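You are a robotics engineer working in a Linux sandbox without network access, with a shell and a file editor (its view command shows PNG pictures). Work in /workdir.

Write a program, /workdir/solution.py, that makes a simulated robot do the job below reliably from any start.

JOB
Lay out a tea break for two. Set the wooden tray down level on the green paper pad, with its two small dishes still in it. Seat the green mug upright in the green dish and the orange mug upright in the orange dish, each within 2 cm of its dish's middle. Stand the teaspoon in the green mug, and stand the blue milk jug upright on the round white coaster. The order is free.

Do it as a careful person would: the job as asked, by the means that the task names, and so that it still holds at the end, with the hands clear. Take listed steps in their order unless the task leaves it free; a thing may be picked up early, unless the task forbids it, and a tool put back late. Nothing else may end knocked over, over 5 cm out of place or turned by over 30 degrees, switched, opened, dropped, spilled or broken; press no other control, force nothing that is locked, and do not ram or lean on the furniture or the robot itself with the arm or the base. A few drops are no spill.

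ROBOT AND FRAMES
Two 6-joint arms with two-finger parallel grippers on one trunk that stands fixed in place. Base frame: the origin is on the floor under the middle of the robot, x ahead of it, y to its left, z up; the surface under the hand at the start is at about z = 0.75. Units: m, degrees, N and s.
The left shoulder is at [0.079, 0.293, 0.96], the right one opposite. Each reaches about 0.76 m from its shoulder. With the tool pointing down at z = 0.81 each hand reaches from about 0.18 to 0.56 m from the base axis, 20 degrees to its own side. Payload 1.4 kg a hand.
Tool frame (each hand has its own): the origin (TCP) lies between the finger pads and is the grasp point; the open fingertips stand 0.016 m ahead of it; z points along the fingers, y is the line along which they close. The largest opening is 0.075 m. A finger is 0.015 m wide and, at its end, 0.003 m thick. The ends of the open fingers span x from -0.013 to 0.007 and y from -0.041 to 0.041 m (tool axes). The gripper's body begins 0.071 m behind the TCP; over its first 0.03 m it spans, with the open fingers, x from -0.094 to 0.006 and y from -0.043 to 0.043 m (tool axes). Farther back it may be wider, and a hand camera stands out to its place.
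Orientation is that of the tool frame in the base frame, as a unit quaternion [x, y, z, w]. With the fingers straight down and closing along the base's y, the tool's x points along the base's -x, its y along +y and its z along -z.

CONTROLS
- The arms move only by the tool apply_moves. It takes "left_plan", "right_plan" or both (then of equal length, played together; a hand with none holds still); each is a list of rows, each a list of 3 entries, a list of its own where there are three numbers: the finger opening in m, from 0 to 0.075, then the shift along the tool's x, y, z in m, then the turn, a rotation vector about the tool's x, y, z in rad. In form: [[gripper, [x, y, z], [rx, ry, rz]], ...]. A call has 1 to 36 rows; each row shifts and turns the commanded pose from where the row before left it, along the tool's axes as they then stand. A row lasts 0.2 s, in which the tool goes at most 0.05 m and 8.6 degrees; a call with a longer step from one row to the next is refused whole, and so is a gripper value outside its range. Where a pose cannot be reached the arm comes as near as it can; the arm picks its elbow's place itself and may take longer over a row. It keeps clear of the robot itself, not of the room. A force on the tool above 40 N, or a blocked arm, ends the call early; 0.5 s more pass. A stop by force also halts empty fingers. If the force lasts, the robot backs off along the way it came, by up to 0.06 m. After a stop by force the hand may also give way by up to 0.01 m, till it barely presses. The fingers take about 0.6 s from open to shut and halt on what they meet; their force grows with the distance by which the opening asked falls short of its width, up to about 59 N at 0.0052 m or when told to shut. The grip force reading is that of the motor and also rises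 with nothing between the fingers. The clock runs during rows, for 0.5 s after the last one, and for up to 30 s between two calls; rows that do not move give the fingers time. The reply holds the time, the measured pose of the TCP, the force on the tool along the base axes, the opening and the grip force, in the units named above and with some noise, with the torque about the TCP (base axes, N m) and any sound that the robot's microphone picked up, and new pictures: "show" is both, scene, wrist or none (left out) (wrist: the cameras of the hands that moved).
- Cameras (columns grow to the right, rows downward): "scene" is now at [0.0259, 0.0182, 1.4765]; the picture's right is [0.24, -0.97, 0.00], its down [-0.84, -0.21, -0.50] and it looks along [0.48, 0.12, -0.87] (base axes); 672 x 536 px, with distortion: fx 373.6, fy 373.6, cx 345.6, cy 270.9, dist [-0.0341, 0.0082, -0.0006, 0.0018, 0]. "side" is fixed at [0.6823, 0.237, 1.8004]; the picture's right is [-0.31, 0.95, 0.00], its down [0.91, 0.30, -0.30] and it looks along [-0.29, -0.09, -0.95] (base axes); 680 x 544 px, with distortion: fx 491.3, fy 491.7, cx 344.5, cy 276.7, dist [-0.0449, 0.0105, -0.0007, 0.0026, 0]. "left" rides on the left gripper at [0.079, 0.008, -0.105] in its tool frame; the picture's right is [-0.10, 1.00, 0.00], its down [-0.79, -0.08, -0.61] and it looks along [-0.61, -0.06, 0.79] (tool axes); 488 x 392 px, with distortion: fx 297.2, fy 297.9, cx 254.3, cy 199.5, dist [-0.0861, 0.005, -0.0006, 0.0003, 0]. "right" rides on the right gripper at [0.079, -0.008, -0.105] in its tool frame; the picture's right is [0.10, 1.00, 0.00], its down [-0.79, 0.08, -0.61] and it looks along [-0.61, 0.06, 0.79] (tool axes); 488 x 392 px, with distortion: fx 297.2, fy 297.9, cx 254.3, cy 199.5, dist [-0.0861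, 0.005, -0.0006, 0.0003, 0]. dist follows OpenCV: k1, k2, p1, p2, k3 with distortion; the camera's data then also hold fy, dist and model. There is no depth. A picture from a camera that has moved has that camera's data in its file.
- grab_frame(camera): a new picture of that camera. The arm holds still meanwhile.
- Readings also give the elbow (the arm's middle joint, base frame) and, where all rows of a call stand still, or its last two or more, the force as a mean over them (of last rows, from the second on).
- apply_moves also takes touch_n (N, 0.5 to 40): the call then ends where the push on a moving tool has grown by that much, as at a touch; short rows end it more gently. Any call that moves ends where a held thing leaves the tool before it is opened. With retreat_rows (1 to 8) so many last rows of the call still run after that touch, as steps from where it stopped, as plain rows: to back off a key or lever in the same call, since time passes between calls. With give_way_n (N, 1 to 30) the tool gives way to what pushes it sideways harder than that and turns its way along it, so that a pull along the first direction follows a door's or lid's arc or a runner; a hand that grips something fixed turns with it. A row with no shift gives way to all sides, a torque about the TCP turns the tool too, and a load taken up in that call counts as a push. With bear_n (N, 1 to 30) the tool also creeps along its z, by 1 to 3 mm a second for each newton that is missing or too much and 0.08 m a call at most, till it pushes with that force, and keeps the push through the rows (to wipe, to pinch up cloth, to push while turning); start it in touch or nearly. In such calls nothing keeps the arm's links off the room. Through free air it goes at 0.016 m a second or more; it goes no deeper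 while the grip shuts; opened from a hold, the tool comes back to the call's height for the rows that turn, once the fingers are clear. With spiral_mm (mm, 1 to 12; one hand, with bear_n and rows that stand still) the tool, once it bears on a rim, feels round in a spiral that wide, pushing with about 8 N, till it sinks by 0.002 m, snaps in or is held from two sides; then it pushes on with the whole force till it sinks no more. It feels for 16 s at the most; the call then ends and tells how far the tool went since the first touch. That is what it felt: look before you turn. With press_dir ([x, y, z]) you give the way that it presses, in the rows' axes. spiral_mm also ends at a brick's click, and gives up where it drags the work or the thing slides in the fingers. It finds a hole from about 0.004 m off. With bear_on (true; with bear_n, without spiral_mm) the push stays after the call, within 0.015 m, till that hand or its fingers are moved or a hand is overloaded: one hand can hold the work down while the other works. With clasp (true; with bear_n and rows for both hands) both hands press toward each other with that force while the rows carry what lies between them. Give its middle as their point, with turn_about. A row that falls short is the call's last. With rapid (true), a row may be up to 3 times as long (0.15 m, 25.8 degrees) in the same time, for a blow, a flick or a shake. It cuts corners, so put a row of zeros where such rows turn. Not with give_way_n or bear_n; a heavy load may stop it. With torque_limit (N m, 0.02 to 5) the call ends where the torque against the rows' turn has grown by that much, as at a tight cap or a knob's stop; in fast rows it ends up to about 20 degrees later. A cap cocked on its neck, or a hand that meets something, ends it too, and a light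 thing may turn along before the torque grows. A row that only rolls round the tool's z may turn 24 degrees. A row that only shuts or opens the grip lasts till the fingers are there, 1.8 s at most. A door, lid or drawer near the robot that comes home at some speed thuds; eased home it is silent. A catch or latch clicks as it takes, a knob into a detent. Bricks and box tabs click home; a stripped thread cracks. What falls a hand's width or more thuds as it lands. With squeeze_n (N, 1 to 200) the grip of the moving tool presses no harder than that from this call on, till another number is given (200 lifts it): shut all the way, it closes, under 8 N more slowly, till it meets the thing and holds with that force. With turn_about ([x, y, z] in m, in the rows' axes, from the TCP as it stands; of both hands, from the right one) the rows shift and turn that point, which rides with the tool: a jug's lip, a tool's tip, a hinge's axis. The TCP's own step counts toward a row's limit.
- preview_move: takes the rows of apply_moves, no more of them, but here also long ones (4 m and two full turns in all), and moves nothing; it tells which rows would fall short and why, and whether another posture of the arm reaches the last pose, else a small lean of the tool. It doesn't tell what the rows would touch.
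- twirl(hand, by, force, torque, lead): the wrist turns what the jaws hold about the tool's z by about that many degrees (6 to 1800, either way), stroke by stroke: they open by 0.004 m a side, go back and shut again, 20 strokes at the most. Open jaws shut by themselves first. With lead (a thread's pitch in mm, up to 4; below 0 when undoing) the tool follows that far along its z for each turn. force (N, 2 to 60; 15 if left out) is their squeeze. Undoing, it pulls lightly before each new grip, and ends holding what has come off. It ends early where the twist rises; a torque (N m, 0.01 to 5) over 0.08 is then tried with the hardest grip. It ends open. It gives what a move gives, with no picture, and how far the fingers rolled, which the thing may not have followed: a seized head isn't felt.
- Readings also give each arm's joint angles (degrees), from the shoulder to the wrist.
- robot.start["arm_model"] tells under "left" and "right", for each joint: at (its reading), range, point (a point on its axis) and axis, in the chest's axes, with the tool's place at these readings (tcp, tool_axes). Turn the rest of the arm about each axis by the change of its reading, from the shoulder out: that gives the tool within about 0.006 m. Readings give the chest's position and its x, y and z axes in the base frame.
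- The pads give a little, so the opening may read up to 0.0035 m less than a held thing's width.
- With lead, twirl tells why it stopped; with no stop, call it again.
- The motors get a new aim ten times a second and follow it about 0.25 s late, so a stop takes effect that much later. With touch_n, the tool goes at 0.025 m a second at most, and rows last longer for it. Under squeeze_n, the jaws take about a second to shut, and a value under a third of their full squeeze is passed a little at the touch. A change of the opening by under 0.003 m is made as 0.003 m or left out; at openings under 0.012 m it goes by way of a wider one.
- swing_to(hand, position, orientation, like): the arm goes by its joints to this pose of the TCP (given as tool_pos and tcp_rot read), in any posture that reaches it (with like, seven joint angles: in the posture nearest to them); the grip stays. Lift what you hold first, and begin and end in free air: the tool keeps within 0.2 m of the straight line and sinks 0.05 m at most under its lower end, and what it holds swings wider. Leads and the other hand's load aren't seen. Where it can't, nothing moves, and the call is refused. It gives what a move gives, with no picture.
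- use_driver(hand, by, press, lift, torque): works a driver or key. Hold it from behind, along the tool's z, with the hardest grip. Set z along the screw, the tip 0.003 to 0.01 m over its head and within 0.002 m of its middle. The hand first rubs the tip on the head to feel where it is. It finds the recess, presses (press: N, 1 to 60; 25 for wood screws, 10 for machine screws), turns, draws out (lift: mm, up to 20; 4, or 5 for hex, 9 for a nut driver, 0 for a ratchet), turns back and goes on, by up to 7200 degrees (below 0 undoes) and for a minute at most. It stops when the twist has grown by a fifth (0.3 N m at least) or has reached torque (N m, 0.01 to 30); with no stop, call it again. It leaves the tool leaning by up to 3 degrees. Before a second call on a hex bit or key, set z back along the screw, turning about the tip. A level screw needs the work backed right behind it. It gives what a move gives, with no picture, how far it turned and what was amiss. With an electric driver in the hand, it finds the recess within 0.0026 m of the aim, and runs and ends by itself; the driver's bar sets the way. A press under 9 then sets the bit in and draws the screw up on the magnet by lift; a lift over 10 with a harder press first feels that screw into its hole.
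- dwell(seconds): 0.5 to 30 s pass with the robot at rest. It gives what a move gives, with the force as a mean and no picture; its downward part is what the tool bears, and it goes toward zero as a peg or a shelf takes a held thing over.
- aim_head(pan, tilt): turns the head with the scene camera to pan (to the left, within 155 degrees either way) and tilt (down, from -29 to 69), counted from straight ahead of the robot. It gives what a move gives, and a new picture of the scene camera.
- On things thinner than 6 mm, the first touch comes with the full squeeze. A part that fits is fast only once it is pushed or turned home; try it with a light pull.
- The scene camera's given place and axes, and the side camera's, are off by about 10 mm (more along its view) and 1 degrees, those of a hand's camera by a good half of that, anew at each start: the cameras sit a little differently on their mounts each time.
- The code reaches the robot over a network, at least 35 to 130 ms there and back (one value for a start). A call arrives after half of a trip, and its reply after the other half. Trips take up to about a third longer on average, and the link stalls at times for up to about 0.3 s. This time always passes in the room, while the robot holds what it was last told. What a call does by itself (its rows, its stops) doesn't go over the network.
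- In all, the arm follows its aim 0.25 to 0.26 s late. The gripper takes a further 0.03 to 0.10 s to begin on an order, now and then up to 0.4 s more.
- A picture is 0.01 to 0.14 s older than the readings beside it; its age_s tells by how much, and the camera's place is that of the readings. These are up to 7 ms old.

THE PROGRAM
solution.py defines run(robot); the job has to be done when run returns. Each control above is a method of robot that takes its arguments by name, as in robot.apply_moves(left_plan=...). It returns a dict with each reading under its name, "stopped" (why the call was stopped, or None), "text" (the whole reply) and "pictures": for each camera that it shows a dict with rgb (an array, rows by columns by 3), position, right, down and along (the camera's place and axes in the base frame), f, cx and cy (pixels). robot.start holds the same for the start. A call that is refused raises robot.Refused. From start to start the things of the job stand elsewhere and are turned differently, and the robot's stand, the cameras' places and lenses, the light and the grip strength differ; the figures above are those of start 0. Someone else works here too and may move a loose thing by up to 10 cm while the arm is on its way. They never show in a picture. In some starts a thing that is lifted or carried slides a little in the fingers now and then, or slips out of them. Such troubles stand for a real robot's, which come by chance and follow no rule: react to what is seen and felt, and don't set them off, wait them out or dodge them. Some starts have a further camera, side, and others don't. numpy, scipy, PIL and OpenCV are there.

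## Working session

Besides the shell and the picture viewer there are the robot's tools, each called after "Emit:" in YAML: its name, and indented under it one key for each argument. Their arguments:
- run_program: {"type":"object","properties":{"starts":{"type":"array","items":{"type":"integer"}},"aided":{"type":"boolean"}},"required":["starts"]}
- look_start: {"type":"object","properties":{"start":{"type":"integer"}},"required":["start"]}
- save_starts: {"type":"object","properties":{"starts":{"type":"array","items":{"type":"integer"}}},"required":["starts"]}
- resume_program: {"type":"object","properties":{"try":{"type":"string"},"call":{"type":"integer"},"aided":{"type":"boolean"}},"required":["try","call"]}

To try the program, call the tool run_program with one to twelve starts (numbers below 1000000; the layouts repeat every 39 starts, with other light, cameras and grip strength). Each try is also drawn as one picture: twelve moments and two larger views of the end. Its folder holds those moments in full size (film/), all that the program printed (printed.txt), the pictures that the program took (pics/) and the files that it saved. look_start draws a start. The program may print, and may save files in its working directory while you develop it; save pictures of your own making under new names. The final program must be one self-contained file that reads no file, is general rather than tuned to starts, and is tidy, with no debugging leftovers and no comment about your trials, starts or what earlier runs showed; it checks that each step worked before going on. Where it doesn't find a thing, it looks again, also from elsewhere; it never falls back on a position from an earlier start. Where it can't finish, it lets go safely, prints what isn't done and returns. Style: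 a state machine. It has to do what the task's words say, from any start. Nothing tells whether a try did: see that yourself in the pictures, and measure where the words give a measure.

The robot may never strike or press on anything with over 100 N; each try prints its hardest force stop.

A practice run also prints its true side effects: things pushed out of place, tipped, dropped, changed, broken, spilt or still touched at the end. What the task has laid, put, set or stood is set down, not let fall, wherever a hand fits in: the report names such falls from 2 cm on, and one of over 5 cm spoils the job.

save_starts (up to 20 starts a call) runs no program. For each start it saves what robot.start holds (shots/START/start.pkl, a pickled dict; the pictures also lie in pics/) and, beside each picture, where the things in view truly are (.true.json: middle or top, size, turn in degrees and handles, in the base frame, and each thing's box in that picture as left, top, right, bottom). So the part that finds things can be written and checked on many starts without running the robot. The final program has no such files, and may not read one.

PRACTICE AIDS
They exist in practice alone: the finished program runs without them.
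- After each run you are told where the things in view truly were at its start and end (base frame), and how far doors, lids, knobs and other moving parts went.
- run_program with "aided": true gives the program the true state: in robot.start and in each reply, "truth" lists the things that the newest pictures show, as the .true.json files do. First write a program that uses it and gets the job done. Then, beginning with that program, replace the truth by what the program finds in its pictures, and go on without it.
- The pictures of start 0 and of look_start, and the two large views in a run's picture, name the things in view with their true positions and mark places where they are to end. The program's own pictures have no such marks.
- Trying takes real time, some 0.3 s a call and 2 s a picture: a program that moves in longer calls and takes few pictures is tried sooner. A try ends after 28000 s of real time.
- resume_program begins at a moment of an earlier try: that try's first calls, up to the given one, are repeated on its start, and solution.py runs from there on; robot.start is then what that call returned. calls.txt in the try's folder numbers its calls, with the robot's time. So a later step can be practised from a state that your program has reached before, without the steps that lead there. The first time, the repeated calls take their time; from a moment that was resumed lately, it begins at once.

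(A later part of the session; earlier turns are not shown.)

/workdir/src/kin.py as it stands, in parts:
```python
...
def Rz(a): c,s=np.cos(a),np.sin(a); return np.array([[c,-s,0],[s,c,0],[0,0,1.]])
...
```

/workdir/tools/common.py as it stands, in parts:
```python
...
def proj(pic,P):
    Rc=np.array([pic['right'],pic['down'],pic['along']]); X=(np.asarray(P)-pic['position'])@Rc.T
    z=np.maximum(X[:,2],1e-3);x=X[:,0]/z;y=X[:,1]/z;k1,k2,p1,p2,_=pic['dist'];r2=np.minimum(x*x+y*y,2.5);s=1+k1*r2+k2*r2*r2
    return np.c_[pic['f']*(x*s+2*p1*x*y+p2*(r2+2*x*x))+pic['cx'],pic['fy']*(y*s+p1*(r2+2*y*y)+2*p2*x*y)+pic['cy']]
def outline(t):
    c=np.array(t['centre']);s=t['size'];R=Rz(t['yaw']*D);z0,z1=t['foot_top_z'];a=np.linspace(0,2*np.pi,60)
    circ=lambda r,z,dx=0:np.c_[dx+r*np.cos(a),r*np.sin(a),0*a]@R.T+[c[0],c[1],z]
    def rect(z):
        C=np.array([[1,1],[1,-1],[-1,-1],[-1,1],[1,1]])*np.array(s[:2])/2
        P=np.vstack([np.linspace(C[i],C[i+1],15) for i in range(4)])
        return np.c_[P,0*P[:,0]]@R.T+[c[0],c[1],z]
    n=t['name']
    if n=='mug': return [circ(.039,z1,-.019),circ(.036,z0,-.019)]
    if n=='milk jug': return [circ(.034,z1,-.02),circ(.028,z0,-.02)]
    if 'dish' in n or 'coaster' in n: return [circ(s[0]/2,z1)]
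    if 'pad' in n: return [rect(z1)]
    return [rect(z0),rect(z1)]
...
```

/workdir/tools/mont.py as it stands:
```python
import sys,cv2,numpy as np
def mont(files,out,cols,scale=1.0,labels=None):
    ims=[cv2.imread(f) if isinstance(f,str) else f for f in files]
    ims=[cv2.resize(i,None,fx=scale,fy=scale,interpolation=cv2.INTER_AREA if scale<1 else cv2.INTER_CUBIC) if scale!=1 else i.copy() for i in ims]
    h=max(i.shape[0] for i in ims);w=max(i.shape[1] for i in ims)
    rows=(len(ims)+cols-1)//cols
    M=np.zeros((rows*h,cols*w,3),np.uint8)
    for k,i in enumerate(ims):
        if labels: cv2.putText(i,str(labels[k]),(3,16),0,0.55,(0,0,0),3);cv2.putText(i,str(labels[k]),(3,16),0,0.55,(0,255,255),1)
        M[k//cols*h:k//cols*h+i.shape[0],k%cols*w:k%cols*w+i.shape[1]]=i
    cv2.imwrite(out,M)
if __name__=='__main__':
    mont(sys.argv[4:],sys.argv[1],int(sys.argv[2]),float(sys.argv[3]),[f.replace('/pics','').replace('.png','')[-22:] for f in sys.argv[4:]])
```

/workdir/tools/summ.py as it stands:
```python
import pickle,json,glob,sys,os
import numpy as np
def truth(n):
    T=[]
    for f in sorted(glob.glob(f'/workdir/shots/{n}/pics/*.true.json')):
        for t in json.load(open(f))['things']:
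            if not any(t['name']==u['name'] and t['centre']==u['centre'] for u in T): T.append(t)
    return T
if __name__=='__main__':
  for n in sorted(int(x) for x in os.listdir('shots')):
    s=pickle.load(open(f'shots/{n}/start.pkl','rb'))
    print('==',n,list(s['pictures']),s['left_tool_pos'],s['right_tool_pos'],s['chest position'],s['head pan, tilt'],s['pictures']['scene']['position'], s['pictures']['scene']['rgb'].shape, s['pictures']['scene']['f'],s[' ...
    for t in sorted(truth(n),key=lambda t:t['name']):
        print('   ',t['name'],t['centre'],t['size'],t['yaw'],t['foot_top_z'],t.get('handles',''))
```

View /workdir/out/m1.png

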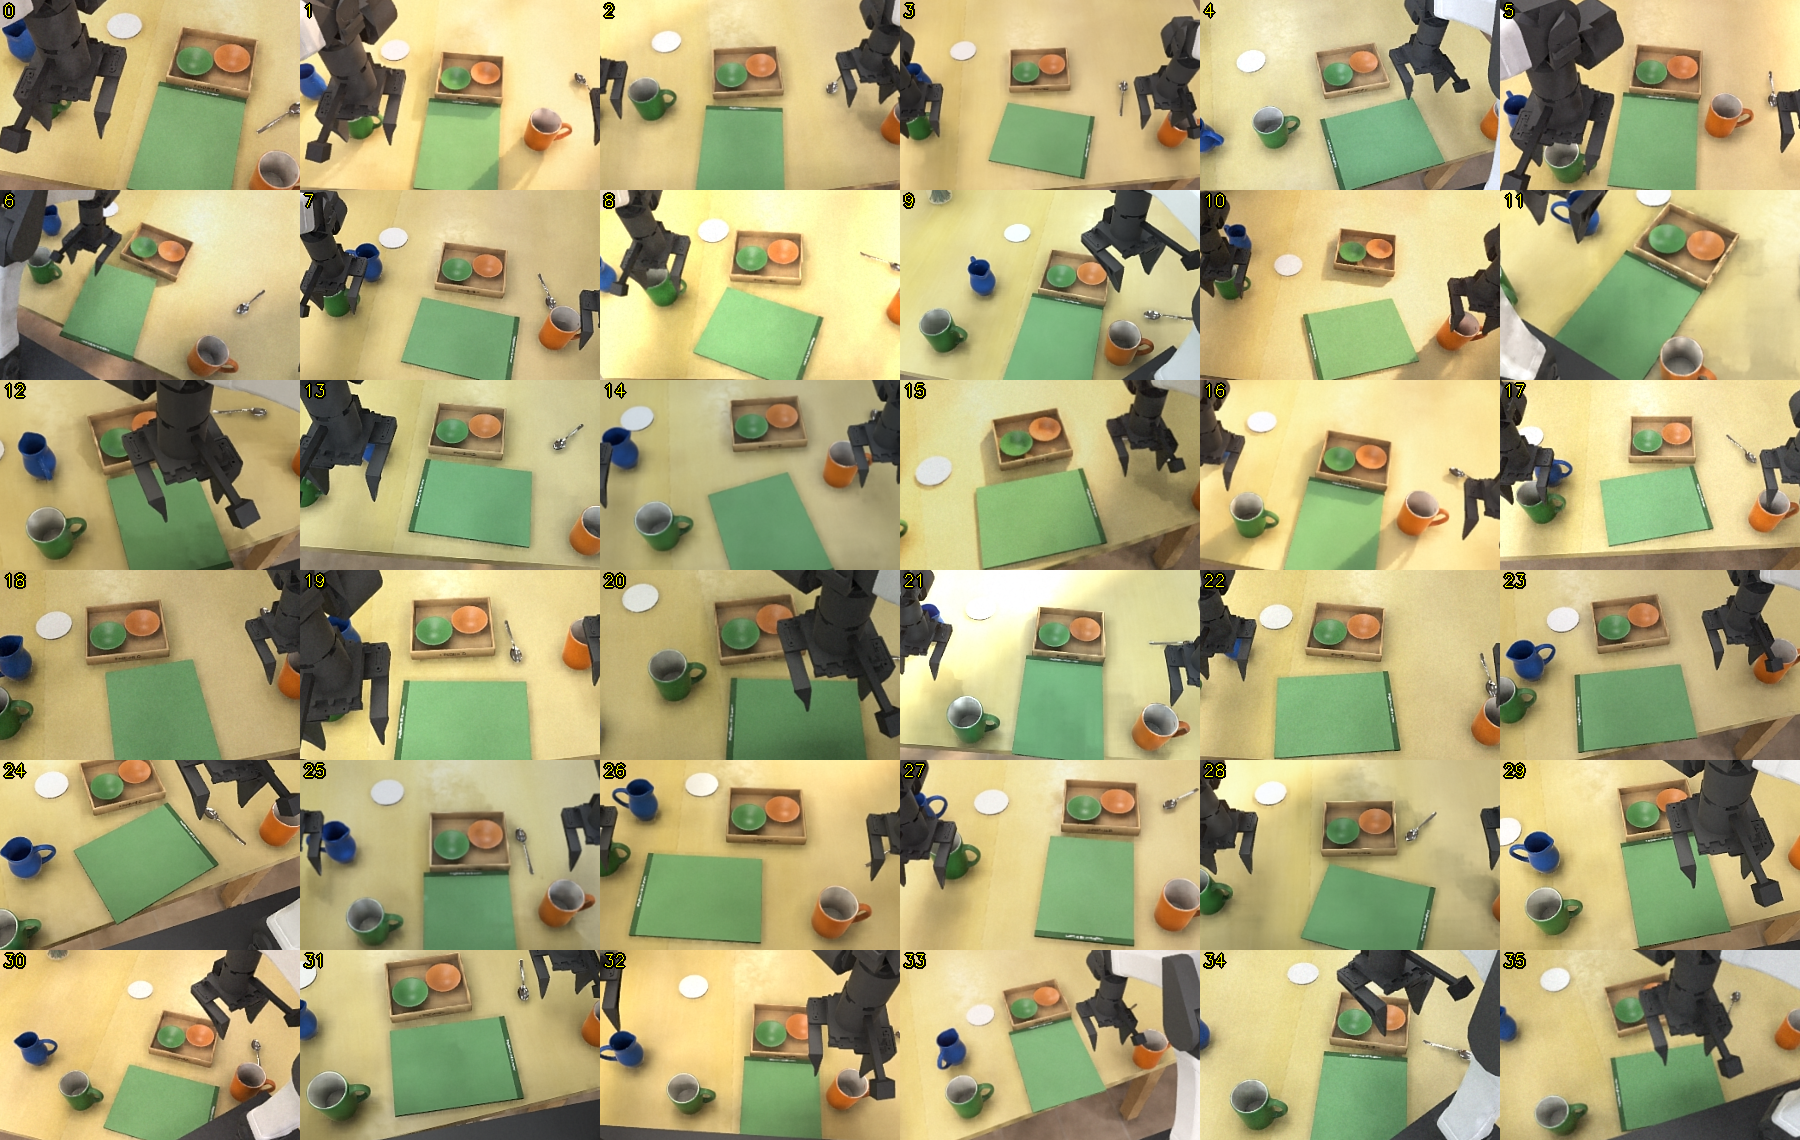

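```bash
cd /workdir; cat > tools/col.py <<'E'
from common import *
cols={'pad':(120,220,120),'gmug':(0,90,0),'omug':(0,80,255),'gdish':(0,200,0),'odish':(120,170,255),'jug':(255,0,0),'coaster':(200,200,200),'tray':(30,70,120),'table':(0,220,220),'mouth':(255,0,255)}
S={k:[] for k in cols}
for n in range(40):
    s=pickle.load(open(f'shots/{n}/start.pkl','rb')); T=truth(n)
    for cam in ('scene','side'):
        p=s['pictures'][cam]; im=cv2.GaussianBlur(p['rgb'].astype(np.float32),(0,0),.8)+4
        g=lambda nm:sorted([t for t in T if nm in t['name']],key=lambda t:-(Rz(-(things_yaw+90)*D)@t['centre'])[1])
        things_yaw=[t for t in T if 'tray' in t['name']][0]['yaw']
        def at(P):
            uv=np.round(proj(p,np.atleast_2d(P))).astype(int); uv=uv[(uv>=0).all(1)&(uv[:,0]<im.shape[1])&(uv[:,1]<im.shape[0])]
            return im[uv[:,1],uv[:,0]]
        G=np.mgrid[.3:.8:.02,-.5:.5:.02].reshape(2,-1).T; c=at(np.c_[G,0*G[:,0]+.75]); f=np.c_[np.log(c[:,0]/c[:,1]),np.log(c[:,2]/c[:,1]),np.log(c[:,1])]
        ok=(f[:,1]<-.15)&(f[:,0]>-.1)&(f[:,2]>4.3); ref=np.median(f[ok],0)
        def add(k,P):
            for c in at(P):
                S[k].append(np.array([np.log(c[0]/c[1]),np.log(c[2]/c[1]),np.log(c[1])])-ref)
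        S['table']+=list(f[ok][::40]-ref)
        if cam=='scene': print(n,ref.round(2),end=' ')
        add('pad',g('pad')[0]['centre']);add('coaster',g('coaster')[0]['centre'])
        for k,t in zip(('gdish','odish'),g('dish')): add(k,t['centre'])
        t=g('tray')[0]; add('tray',np.array(t['centre'])+Rz(t['yaw']*D)@[-.05,.055,-.01])
        for k,t in zip(('gmug','omug','jug'),g('mug')+g('jug')):
            c=np.array(t['centre'])+Rz(t['yaw']*D)@[-.019,0,0]; d=p['position']-c; d[2]=0; d/=np.linalg.norm(d)
            if cam=='scene': add(k,c+d*.038+[0,0,-.005])
            if k!='jug': add('mouth',c+[0,0,.047])
im=np.full((700,1500,3),255,np.uint8)
for k,v in S.items():
    v=np.array(v); print('\n',k,np.percentile(v,[25,50,75],axis=0).round(2).T.tolist(),end='')
    for u in v:
        cv2.circle(im,(int(350+u[0]*280),int(400-u[1]*280)),3,cols[k],-1); cv2.circle(im,(int(1100+u[0]*280),int(150-u[2]*280)),3,cols[k],-1)
for x in (350,1100): cv2.line(im,(x,0),(x,700),(0,0,0))
cv2.line(im,(0,400),(750,400),(0,0,0));cv2.line(im,(750,150),(1500,150),(0,0,0))
cv2.imwrite('out/m1.png',im)
E
cd /workdir; PYTHONPATH=tools python3 tools/col.py
```

```text
Traceback (most recent call last):
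  File "/workdir/tools/col.py", line 1, in <module>
    from common import *
  File "/workdir/tools/common.py", line 3, in <module>
    import numpy as np,cv2
ModuleNotFoundError: No module named 'cv2'
```

View /workdir/out/m1.png

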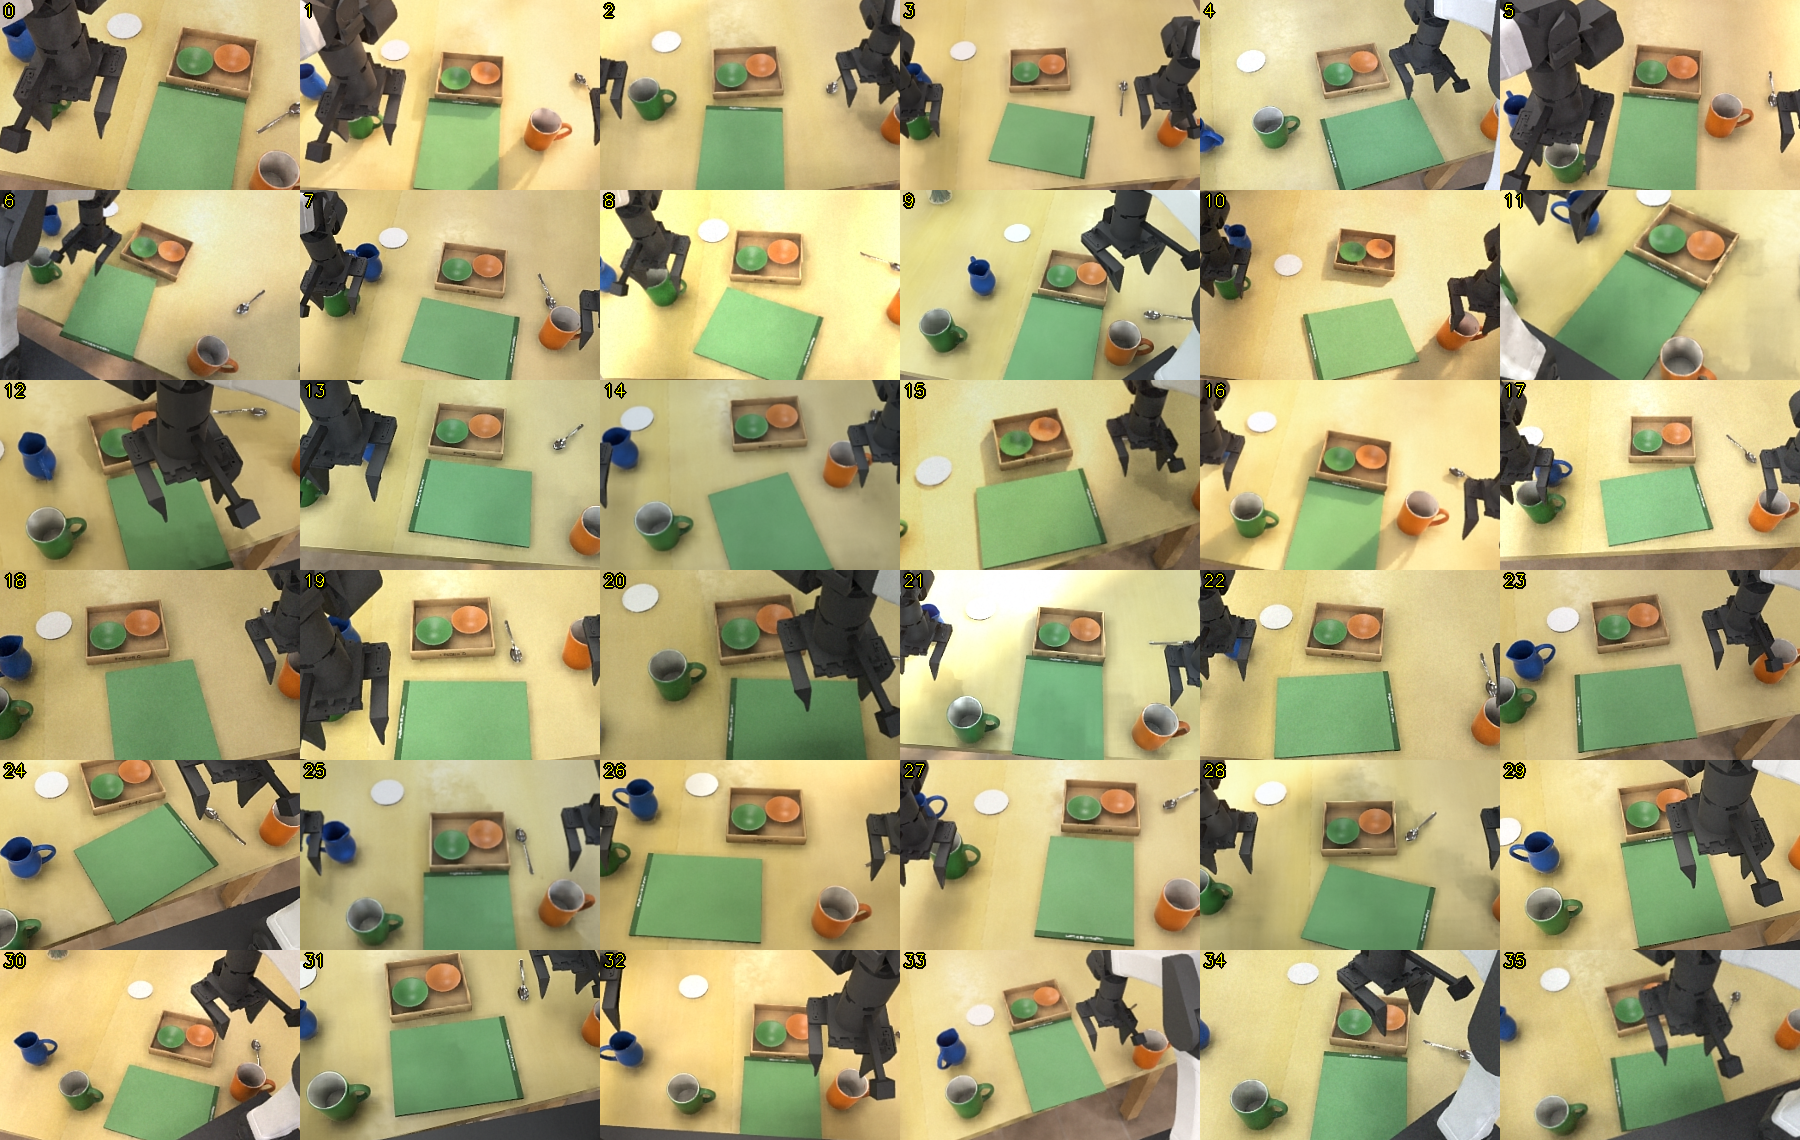

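```bash
cd /workdir; rm out/m1.png; python3 tools/col.py
```

```text
0 [ 0.12 -0.35  5.28] 1 [ 0.12 -0.35  5.37] 2 [ 0.11 -0.36  5.31] 3 [ 0.12 -0.35  5.27] 4 [ 0.06 -0.27  5.36] 5 [ 0.13 -0.32  5.32] 6 [ 0.09 -0.31  5.17] 7 [ 0.1  -0.34  5.22] 8 [ 0.03 -0.36  5.52] 9 [ 0.04 -0.34  5.36] 10 [ 0.13 -0.38  5.26] 11 [ 0.08 -0.35  5.37] 12 [ 0.12 -0.42  5.21] 13 [ 0.04 -0.32  5.26] 14 [ 0.05 -0.31  5.18] 15 [ 0.08 -0.37  5.31] 16 [ 0.1  -0.38  5.42] 17 [ 0.08 -0.31  5.4 ] 18 [ 0.11 -0.38  5.18] 19 [ 0.09 -0.37  5.36] 20 [ 0.09 -0.42  5.16] 21 [ 0.02 -0.31  5.39] 22 [ 0.09 -0.36  5.28] 23 [ 0.1  -0.34  5.2 ] 24 [ 0.11 -0.39  5.31] 25 [ 0.05 -0.3   5.23] 26 [ 0.13 -0.44  5.19] 27 [ 0.1  -0.34  5.31] 28 [ 0.07 -0.35  5.23] 29 [ 0.09 -0.37  5.37] 30 [ 0.15 -0.38  5.36] 31 [ 0.08 -0.36  5.27] 32 [ 0.14 -0.42  5.38] 33 [ 0.11 -0.35  5.31] 34 [ 0.07 -0.34  5.37] 35 [ 0.09 -0.38  5.29] 36 [ 0.13 -0.37  5.18] 37 [ 0.12 -0.39  5.36] 38 [ 0.12 -0.38  5.31] 39 [ 0.1  -0.34  5.23] 
 pad [[-0.44, -0.42, -0.4], [-0.05, -0.03, -0.02], [-0.21, -0.14, -0.1]]
 gmug [[-0.64, -0.53, -0.39], [-0.43, -0.35, -0.31], [-0.9, -0.8, -0.69]]
 omug [[0.51, 0.54, 0.56], [-0.89, -0.79, -0.65], [-0.95, -0.8, -0.73]]
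 gdish [[-0.51, -0.48, -0.43], [-0.15, -0.1, -0.03], [-0.34, -0.28, -0.23]]
 odish [[0.3, 0.34, 0.37], [-0.18, -0.15, -0.08], [-0.45, -0.37, -0.29]]
 jug [[-0.59, -0.16, -0.07], [0.34, 0.52, 0.9], [-1.24, -1.07, -0.9]]
 coaster [[-0.1, -0.09, -0.08], [0.33, 0.34, 0.36], [0.15, 0.19, 0.25]]
 tray [[0.09, 0.1, 0.13], [-0.02, -0.0, 0.02], [-0.4, -0.33, -0.27]]
 table [[-0.01, -0.0, 0.01], [-0.03, 0.0, 0.04], [-0.11, -0.0, 0.06]]
 mouth [[-0.08, -0.05, -0.02], [0.24, 0.26, 0.28], [-1.01, -0.77, -0.6]]
```

View /workdir/out/m1.png

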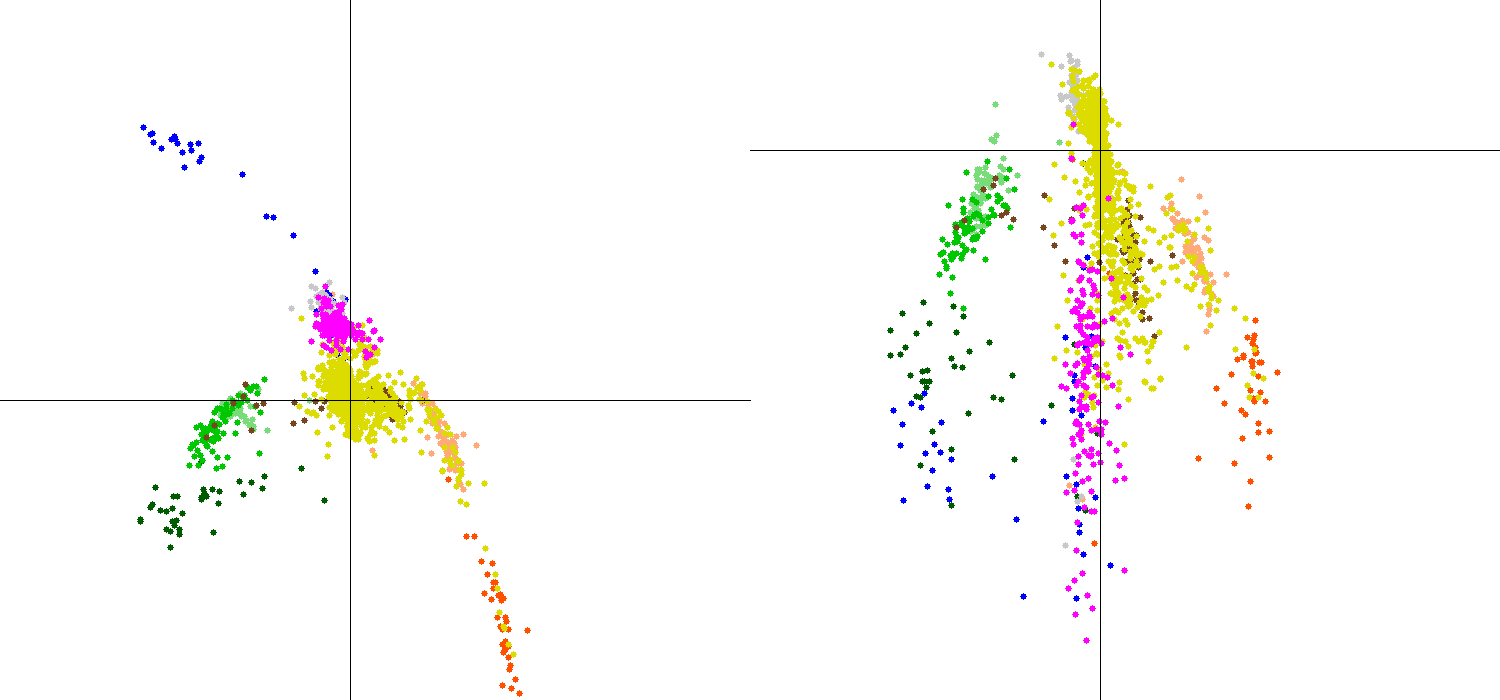

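```bash
cd /workdir; cat >> tools/common.py <<'E'
def unproj(pic,uv):
    K=np.array([[pic['f'],0,pic['cx']],[0,pic['fy'],pic['cy']],[0,0,1]])
    n=cv2.undistortPoints(np.array(uv,float).reshape(-1,1,2),K,np.array(pic['dist'])).reshape(-1,2)
    return np.c_[n,np.ones(len(n))]@np.array([pic['right'],pic['down'],pic['along']])
def nominal(side,pic):
    s=1 if side=='left' else -1
    p=dict(pic); p['position']=np.array([.0795,.0075*s,-.105]); a=np.array([-.609,-.0595*s,.791]);a/=np.linalg.norm(a)
    r=np.array([-.0975*s,.9952,0]); r-=a*(a@r); r/=np.linalg.norm(r); p['along']=a;p['right']=r;p['down']=np.cross(a,r); return p
E
python3 - <<'E'
import sys; sys.path.insert(0,'tools')
from common import *
s=pickle.load(open('shots/0/start.pkl','rb')); p=s['pictures']['right']
im=(255*(p['rgb'][...,::-1]/255.)**.55).astype(np.uint8)[140:]
im=cv2.resize(im,None,fx=3,fy=3,interpolation=cv2.INTER_CUBIC)
for x in range(0,488,20): cv2.line(im,(x*3+1,0),(x*3+1,8),(0,0,255)); cv2.putText(im,str(x),(x*3-8,22),0,.4,(0,0,255))
for y in range(140,392,20): cv2.line(im,(730,(y-140)*3+1),(738,(y-140)*3+1),(0,0,255)); cv2.putText(im,str(y),(742,(y-140)*3+5),0,.4,(0,0,255))
cv2.imwrite('out/m1.png',im)
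print(proj(nominal('right',p),np.array([[.007,-.0375,.016],[-.007,-.0375,.016],[0,-.0375,.016],[.007,.0375,.016],[-.007,.0375,.016],[0,.0375,.016],[0,0,0]])))
E
```

```text
[[175.491  158.2128]
 [177.2075 182.8108]
 [176.3625 170.8664]
 [332.4873 171.4658]
 [325.5271 194.635 ]
 [328.9197 183.3751]
 [253.7013 197.0472]]
```

View /workdir/out/m1.png

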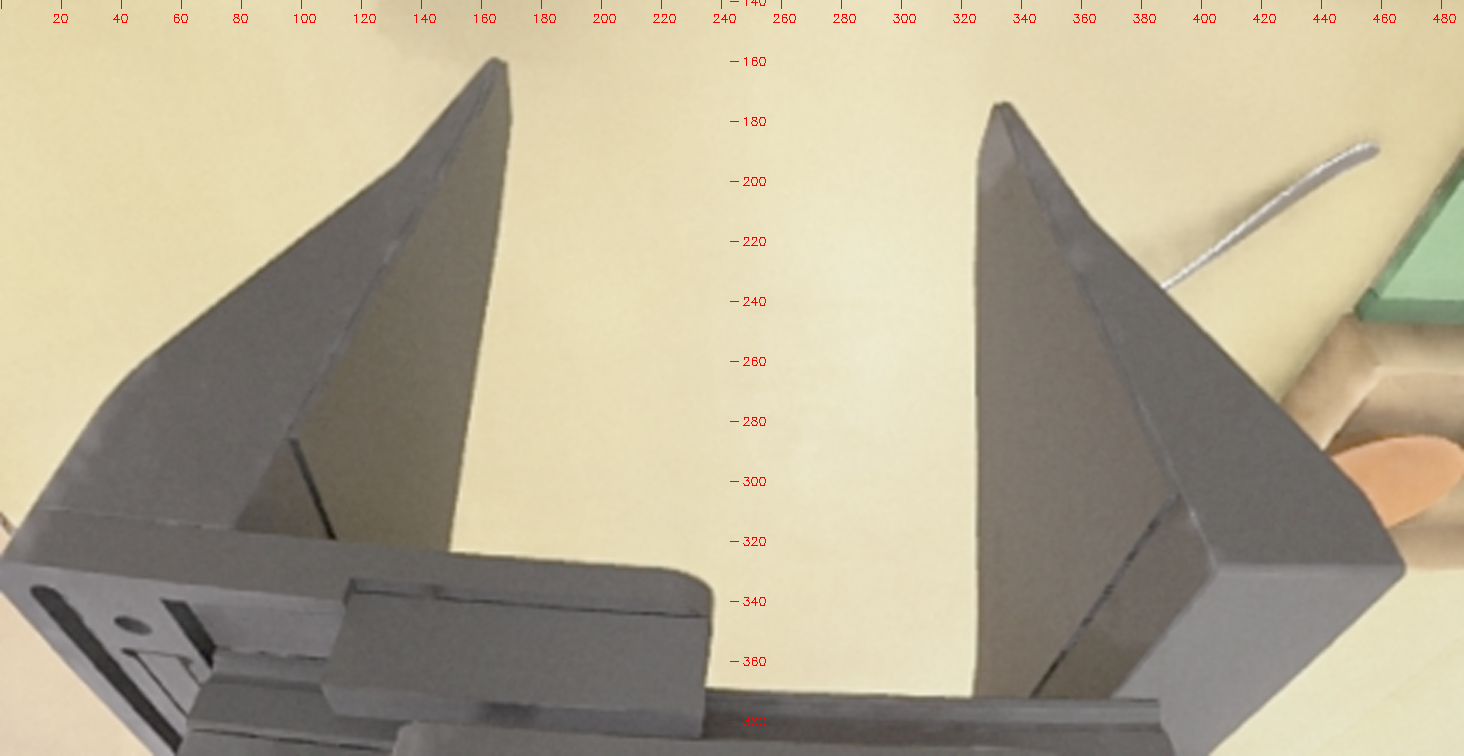

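```bash
cd /workdir; cat > src/core0.py <<'E'
import numpy as np, cv2
from scipy.spatial.transform import Rotation as Rot
from kin import Rz,Ry,Rx,D
def pose(p=(0,0,0),R=None):
    T=np.eye(4); T[:3,3]=p
    if R is not None: T[:3,:3]=R
    return T
def apply(T,P): return np.asarray(P)@T[:3,:3].T+T[:3,3]
def inv(T): return pose(-T[:3,:3].T@T[:3,3],T[:3,:3].T)
def nudge(v): return pose(v[:3],cv2.Rodrigues(np.array(v[3:6],float))[0])
def twist(T): return np.r_[T[:3,3],Rot.from_matrix(T[:3,:3]).as_rotvec()]
def ring(r,z,n=40):
    a=np.arange(n)*2*np.pi/n; return np.c_[r*np.cos(a),r*np.sin(a),np.full(n,z)]
def turned(*prof): return np.vstack([ring(r,z) for r,z in prof])
def block(x0,x1,y0,y1,z0,z1,n=12):
    t=np.linspace(0,1,n)[:,None]; C=np.array([[x0,y0],[x1,y0],[x1,y1],[x0,y1],[x0,y0]])
    P=np.vstack([C[i]+(C[i+1]-C[i])*t for i in range(4)])
    return np.vstack([np.c_[P,np.full(len(P),z)] for z in (z0,z1)])
def loop(cx,cz,rx,rz,thick,wide,a0,a1,n=9):
    b=np.arange(8)*np.pi/4; S=[]
    for a in np.linspace(a0,a1,n)*D:
        S.append(np.c_[cx+(rx+thick*np.cos(b))*np.cos(a),wide*np.sin(b),cz+(rz+thick*np.cos(b))*np.sin(a)])
    return [np.vstack(S[i:i+2]) for i in range(n-1)]
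PAINT={'table':(0,0,0),'pad':(-.42,-.03,-.14),'gmug':(-.62,-.4,-.8),'omug':(.54,-.8,-.8),'gdish':(-.48,-.1,-.28),'odish':(.34,-.15,-.3),'jug':(-.62,.87,-1.),'white':(-.09,.34,.19),'wood':(.1,0,-.33),'mouth':(-.05,.26,-.3),'dark':(-.08,.3,-1.5)}
def ramp(x,a,b): return np.clip((x-a)/(b-a),0,1)
class View:
    def __init__(s,pic):
        s.rgb=pic['rgb'].astype(np.float32); s.f=np.array([pic['f'],pic['fy']]); s.c=np.array([pic['cx'],pic['cy']]); s.dist=np.array(pic['dist'],float)
        s.T=pose(pic['position'],Rot.from_matrix(np.array([pic['right'],pic['down'],pic['along']]).T).as_matrix())
        s.h,s.w=s.rgb.shape[:2]
        L=np.log(cv2.GaussianBlur(s.rgb,(0,0),.7)+6)
        u=L[...,0]-L[...,1]-.09; v=L[...,2]-L[...,1]+.35; l=L[...,1]-5.3
        s.F=np.dstack([u,v,l])
        green=ramp(-u,.17,.32)*ramp(-v,-.4,-.25); orange=ramp(u,.16,.28); blue=ramp(v-u,.7,1.)*ramp(v,.4,.55)
        white=ramp(v,.1,.2)*ramp(-np.abs(u+.05),-.22,-.14)
        s.fam={'pad':green,'gmug':green,'gdish':green,'omug':orange,'odish':orange,'jug':blue,'white':white*ramp(l,-.6,-.3),'mouth':white*ramp(l,-1.9,-1.4),
               'wood':ramp(u,-.08,.0)*ramp(-u,-.42,-.3),'dark':ramp(-l,.4,.8)}
    def pixels(s,X):
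        x,y=(X[:,:2]/np.maximum(X[:,2:],1e-3)).T; k1,k2,p1,p2=s.dist[:4]; r2=np.minimum(x*x+y*y,2.); k=1+k1*r2+k2*r2*r2
        return np.c_[x*k+2*p1*x*y+p2*(r2+2*x*x),y*k+p1*(r2+2*y*y)+2*p2*x*y]*s.f+s.c
def rim(view,X):
    X=X[X[:,2]>.02]
    if len(X)<3: return None
    n=X[:,:2]/X[:,2:]
    if (n.min(0)>1).any() or (n.max(0)<-1).any(): return None
    X=X[cv2.convexHull(n.astype(np.float32),returnPoints=False)[:,0]]
    if len(X)<3: return None
    X=np.vstack([X,X[:1]]); return X,np.clip(view.pixels(X),-3000,3000)
def trace(view,layers,spacing=4):
    """layers: (key, paint, pieces in camera frame), back to front."""
    ids=np.zeros((view.h,view.w),np.uint8); rims=[]
    for i,(key,paint,pieces) in enumerate(layers,1):
        for X in pieces:
            r=rim(view,X)
            if r is None: continue
            cv2.fillPoly(ids,[np.round(r[1]*8).astype(np.int32)],i,shift=3)
            if key is not None: rims.append((i,*r))
    S=[]
    for i,X,uv in rims:
        d=np.diff(uv,axis=0); L=np.hypot(*d.T)+1e-9; cum=np.r_[0,np.cumsum(L)]
        t=np.arange(spacing/2,cum[-1],spacing); k=np.searchsorted(cum,t)-1; a=((t-cum[k])/L[k])[:,None]
        a=a*X[k,2:]/(a*X[k,2:]+(1-a)*X[k+1,2:])
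        S.append(np.c_[np.full(len(t),i),X[k]+(X[k+1]-X[k])*a,d[k,1]/L[k],-d[k,0]/L[k]])
    S=np.vstack(S) if S else np.zeros((0,6))
    uv=view.pixels(S[:,1:4]); ok=((uv>5)&(uv<[view.w-6,view.h-6])).all(1); S,uv=S[ok],uv[ok]
    n=S[:,4:]; own=S[:,0].astype(int)
    at=lambda d:ids[tuple(np.round(uv+d*n).astype(int).T[::-1])]
    behind=at(2.5); ok=(at(-1)==own)&(at(-3)<=own)&(behind<own)&(at(4.5)<own)
    return ids,own[ok],behind[ok],S[ok,1:4],uv[ok],n[ok]
def strips(img,uv,n,t):
    P=(uv[:,None]+n[:,None]*t[...,None]).astype(np.float32)
    return cv2.remap(img,P[...,0],P[...,1],cv2.INTER_LINEAR,borderMode=cv2.BORDER_REPLICATE)
def edges(view,layers,own,behind,uv,n,reach):
    paints=['table']+[l[1] or 'table' for l in layers]
    mu=np.array([PAINT[p] for p in paints]); d=mu[own]-mu[behind]; wd=d*[1,.6,.2]
    axis=wd/np.maximum((wd*d).sum(1,keepdims=True),1e-3)
    t=np.arange(-reach-4,reach+5.)[None]
    s=(strips(view.F,uv,n,t)*axis[:,None]).sum(2)
    fam=np.zeros_like(s)
    for i in np.unique(own): fam[own==i]=strips(view.fam[paints[i]],uv[own==i],n[own==i],t)
    m=2*reach+3; c=lambda a,k:a[:,3+k:3+k+m]
    step=(c(s,-1)+c(s,-2)+.5*c(s,-3)-c(s,1)-c(s,2)-.5*c(s,3))/2.5
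    peak=(step[:,1:-1]>=step[:,:-2])&(step[:,1:-1]>=step[:,2:])
    conf=np.clip(step*1.6,0,1)[:,1:-1]*np.maximum(c(fam,-2),c(fam,-3))[:,1:-1]*peak
    t=np.arange(-reach,reach+1.)
    k=np.argmax(conf*np.exp(-.7*(t/reach)**2),1); rows=np.arange(len(k)); off=t[k]; conf=conf[rows,k]
    fine=np.arange(-3,3.1,.5)[None]+off[:,None]
    C=strips(view.rgb,uv,n,fine); d=C[:,:3].mean(1)-C[:,-3:].mean(1)
    g=np.maximum(-(np.diff(C,axis=1)*d[:,None]).sum(2),0)**2+1e-6
    off=(g*(fine[:,1:]-.25)).sum(1)/g.sum(1)
    return off,conf*(conf>.3)
def gradient(view,X,n):
    g=n*view.f/X[:,2:]; return np.c_[g,-(g*X[:,:2]).sum(1)/X[:,2]]
E
cat > tools/calib.py <<'E'
from common import *
from core0 import *
P0=dict(mr0=.034,mr1=.0375,mz1=.006,mr2=.039,mh=.095,mm=.0375,mhx=.044,mhz=.052,mhrx=.028,mhrz=.027,mht=.0045,mhw=.007,moff=.019,
 jr0=.026,jr1=.0345,jr2=.0375,jr3=.035,jr4=.029,jr5=.027,jr6=.0285,jh=.1,jsp=.0375,jhx=.04,jhz=.063,jhrx=.033,jhrz=.026,jht=.004,jhw=.005,joff=.02,
 dr=.045,dh=.018,dfoot=.02,cr=.047,px=.106,py=.1405,tx=.1,ty=.085,th=.03,
 ax=.006,ay=.003,az=.016,a2=-.006,bx=.006,by=.007,bz=-.008,cy=.024,cz=-.055,ey=.026,ez=-.071,e2=-.052,gy=0.)
def shapes(p):
    g=type('o',(),p)
    mug=lambda c:[(c,[turned((g.mr0,0),(g.mr1,g.mz1),(g.mr2,g.mh))]+loop(g.mhx,g.mhz,g.mhrx,g.mhrz,g.mht,g.mhw,-105,105)),('mouth',[ring(g.mm,g.mh)])]
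    jug=[turned((g.jr0,0),(g.jr1,.02),(g.jr2,.038),(g.jr3,.055),(g.jr4,.074)),turned((g.jr4,.074),(g.jr5,.085)),np.vstack([turned((g.jr5,.085),(g.jr6,g.jh)),[[-g.jsp,.003,g.jh],[-g.jsp,-.003,g.jh]]])]+loop(g.jhx,g.jhz,g.jhrx,g.jhrz,g.jht,g.jhw,-105,115)
    dish=lambda c:[(c,[turned((g.dfoot,0),(g.dr,g.dh))])]
    return {'gmug':mug('gmug'),'omug':mug('omug'),'jug':[('jug',jug)],'gdish':dish('gdish'),'odish':dish('odish'),'coaster':[('white',[ring(g.cr,.005)])],
      'pad':[('pad',[block(-g.px,g.px,-g.py,g.py,.0069,.007)])],'tray':[('wood',[block(-g.tx,g.tx,-g.ty,g.ty,0,g.th)])]}
def fingers(p,gap):
    g=type('o',(),p); out=[]
    xl=lambda z:g.a2+(g.e2-g.a2)*(z-g.az)/(g.ez-g.az)
    sec=lambda x,y,z:np.array([[x,0,z],[x,y,z],[xl(z),0,z],[xl(z),y,z]])
    S=[sec(g.ax,g.ay,g.az),sec(g.bx,g.by,g.bz),sec(.005,g.cy,g.cz),sec(.005,g.ey,g.ez)]
    for s in(1,-1):
        for i in range(3): out.append((np.vstack([S[i]*(1-t)+S[i+1]*t for t in np.linspace(0,1,4)])+[0,gap/2+g.gy,0])*[1,s,1])
    return out
def palm(gap): return [block(-.07,.012,-gap/2-.03,.003+.0375-gap/2,-.1,-.066,4),block(-.09,-.002,-.06,.07,-.1,-.069,4)]
def named(T,p=P0):
    out={}; ty=[t for t in T if 'tray' in t['name']]
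    ty=ty[0]['yaw'] if ty else -90
    g=lambda nm:sorted([t for t in T if nm in t['name']],key=lambda t:-(Rz(-(ty+90)*D)@t['centre'])[1])
    for keys,nm,off in ((('gmug','omug'),'mug',p['moff']),(('gdish','odish'),'dish',0),(('jug',),'jug',p['joff']),(('pad',),'pad',0),(('tray',),'tray',0),(('coaster',),'coaster',0)):
        for k,t in zip(keys,g(nm)): out[k]=pose([*t['centre'][:2],t['foot_top_z'][0]],Rz(t['yaw']*D))@pose([-off,0,0])
    return out
ORDER={'pad':0,'coaster':0,'tray':1,'gdish':2,'odish':2}
def scene_layers(p,Tc,W,gap=None,mount=None):
    S=shapes(p); L=[]; Ci=inv(Tc)
    for k in sorted(W,key=lambda k:(ORDER.get(k,3),-np.hypot(*(W[k][:2,3]-Tc[:2,3])))):
        for paint,pieces in S[k]: L.append((k,paint,[apply(Ci@W[k],X) for X in pieces]))
    if gap is not None:
        L.append(('hand','dark',[apply(inv(mount),X) for X in fingers(p,gap)])); L.append((None,None,[apply(inv(mount),X) for X in palm(gap)]))
    return L
def solve(view,L,keys,reach,prior,x0):
    ids,own,behind,X,uv,n=trace(view,L)
    ok=np.array([L[i-1][0] in keys for i in own],bool); own,behind,X,uv,n=[a[ok] for a in(own,behind,X,uv,n)]
    if len(own)<5: return np.zeros(6),None
    off,conf=edges(view,L,own,behind,uv,n,reach); g=gradient(view,X,n); J=-np.c_[g,np.cross(X,g)]
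    d=np.zeros(6)
    for c in (1,.5,.3,.2):
        w=conf/(1+((off-J@d)/max(c*reach,.7))**2)**2*.3
        H=J.T@(J*w[:,None]); d=np.linalg.solve(H+prior,J.T@(w*off)-prior@x0)
    return d,(own,X,uv,n,off,conf,w,J,H)
def fitpic(p,pic,W,side=None,gap=None,view=None,init=None):
    v=view or View(pic); M=M0=None
    if side:
        M0=View(nominal(side,pic)).T; M=init[1] if init else M0; pr=np.diag([1/.004**2]*3+[1/(.5*D)**2]*3)
        for reach in ((3,3) if init else (25,20,12,8,5,3,3)):
            d,ih=solve(v,scene_layers(p,v.T,{},gap,M),{'hand'},reach,pr,twist(inv(M0)@M)); M=M@nudge(d)
    Tc=init[0] if init else v.T; pr=np.diag([1/.012**2]*3+[1/((3 if side else 1)*D)**2]*3)
    for reach in ((3,3) if init else (30,25,20,12,8,5,3,3) if side else (12,8,5,3,3)):
        d,info=solve(v,scene_layers(p,Tc,W,gap,M),set(W),reach,pr,twist(inv(v.T)@Tc)); Tc=Tc@nudge(d)
    return v,Tc,M,info,(ih if side else None)
def draw(v,*infos,sc=1):
    im=cv2.resize(v.rgb[...,::-1].astype(np.uint8),None,fx=sc,fy=sc,interpolation=cv2.INTER_CUBIC)
    for info in infos:
        if info is None: continue
        own,X,uv,n,off,conf,w,J,H=info
        for a,o,c in zip(uv,off,conf):
            cv2.circle(im,tuple(np.round((a+.5)*sc-.5).astype(int)),1,(255,0,255) if c==0 else (255,255,0) if abs(o)<1.2 else (0,0,255),-1)
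    return im
if __name__=='__main__':
    ims=[]
    for n,k in ((0,'left'),(1,'left'),(2,'left'),(3,'right'),(4,'left'),(4,'right'),(9,'right'),(11,'left')):
        s=pickle.load(open(f'shots/{n}/start.pkl','rb')); pic=s['pictures'][k]
        v,Tc,M,info,ih=fitpic(P0,pic,named(truth(n)),k,.075); ims.append(draw(v,info,ih))
        print(n,k,twist(inv(v.T)@Tc)*[1000,1000,1000,57,57,57],twist(inv(View(nominal(k,pic)).T)@M)*[1000,1000,1000,57,57,57])
    mont(ims,'out/m1.png',4)
E
time python3 tools/calib.py
```

```text
0 left [-5.795   2.2237 -4.3493 -0.2359  2.5819 -3.9594] [ 0.9901  1.7656 -4.6468 -0.0955 -0.1178 -0.3093]
1 left [-1.7907 -6.0922 -8.9693 -1.5301  1.0773 -1.2201] [ 0.3802  0.1749 -9.1532  0.1364 -0.0626 -0.0182]
2 left [ 1.3515 11.9809  1.1502  5.0074 -2.1273 -1.4767] [-3.7031  2.0734 -7.1871 -0.0701 -0.146   0.0158]
3 right [-3.8923 -6.7181 -6.3478 -4.1503  1.3097 -0.6477] [ -1.7741   3.4765 -11.1671  -0.0424  -0.0481   0.0269]
4 left [12.119   1.3258  0.4874 -2.0892 -0.9074 -1.176 ] [ 5.4538  7.6635 -4.4794 -0.0905  0.1058 -0.3094]
4 right [-9.8815  9.5553 -8.4964  4.0875  3.5109 -1.5637] [ 0.0749 -2.8954 -6.7993  0.3563 -0.0555 -0.0445]
9 right [ 3.0349 -2.4703 -0.4713 -0.9623  0.364  -0.7302] [ 2.8606  3.1038 -4.0363  0.1281  0.1737  0.1192]
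11 left [ 2.9962  3.9811  7.32   -0.6629 -0.8614 -2.5199] [ 0.9743  9.3776  2.4015  0.0133  0.0272 -0.0253]
real	0m1.562s
user	0m1.449s
sys	0m0.168s
```

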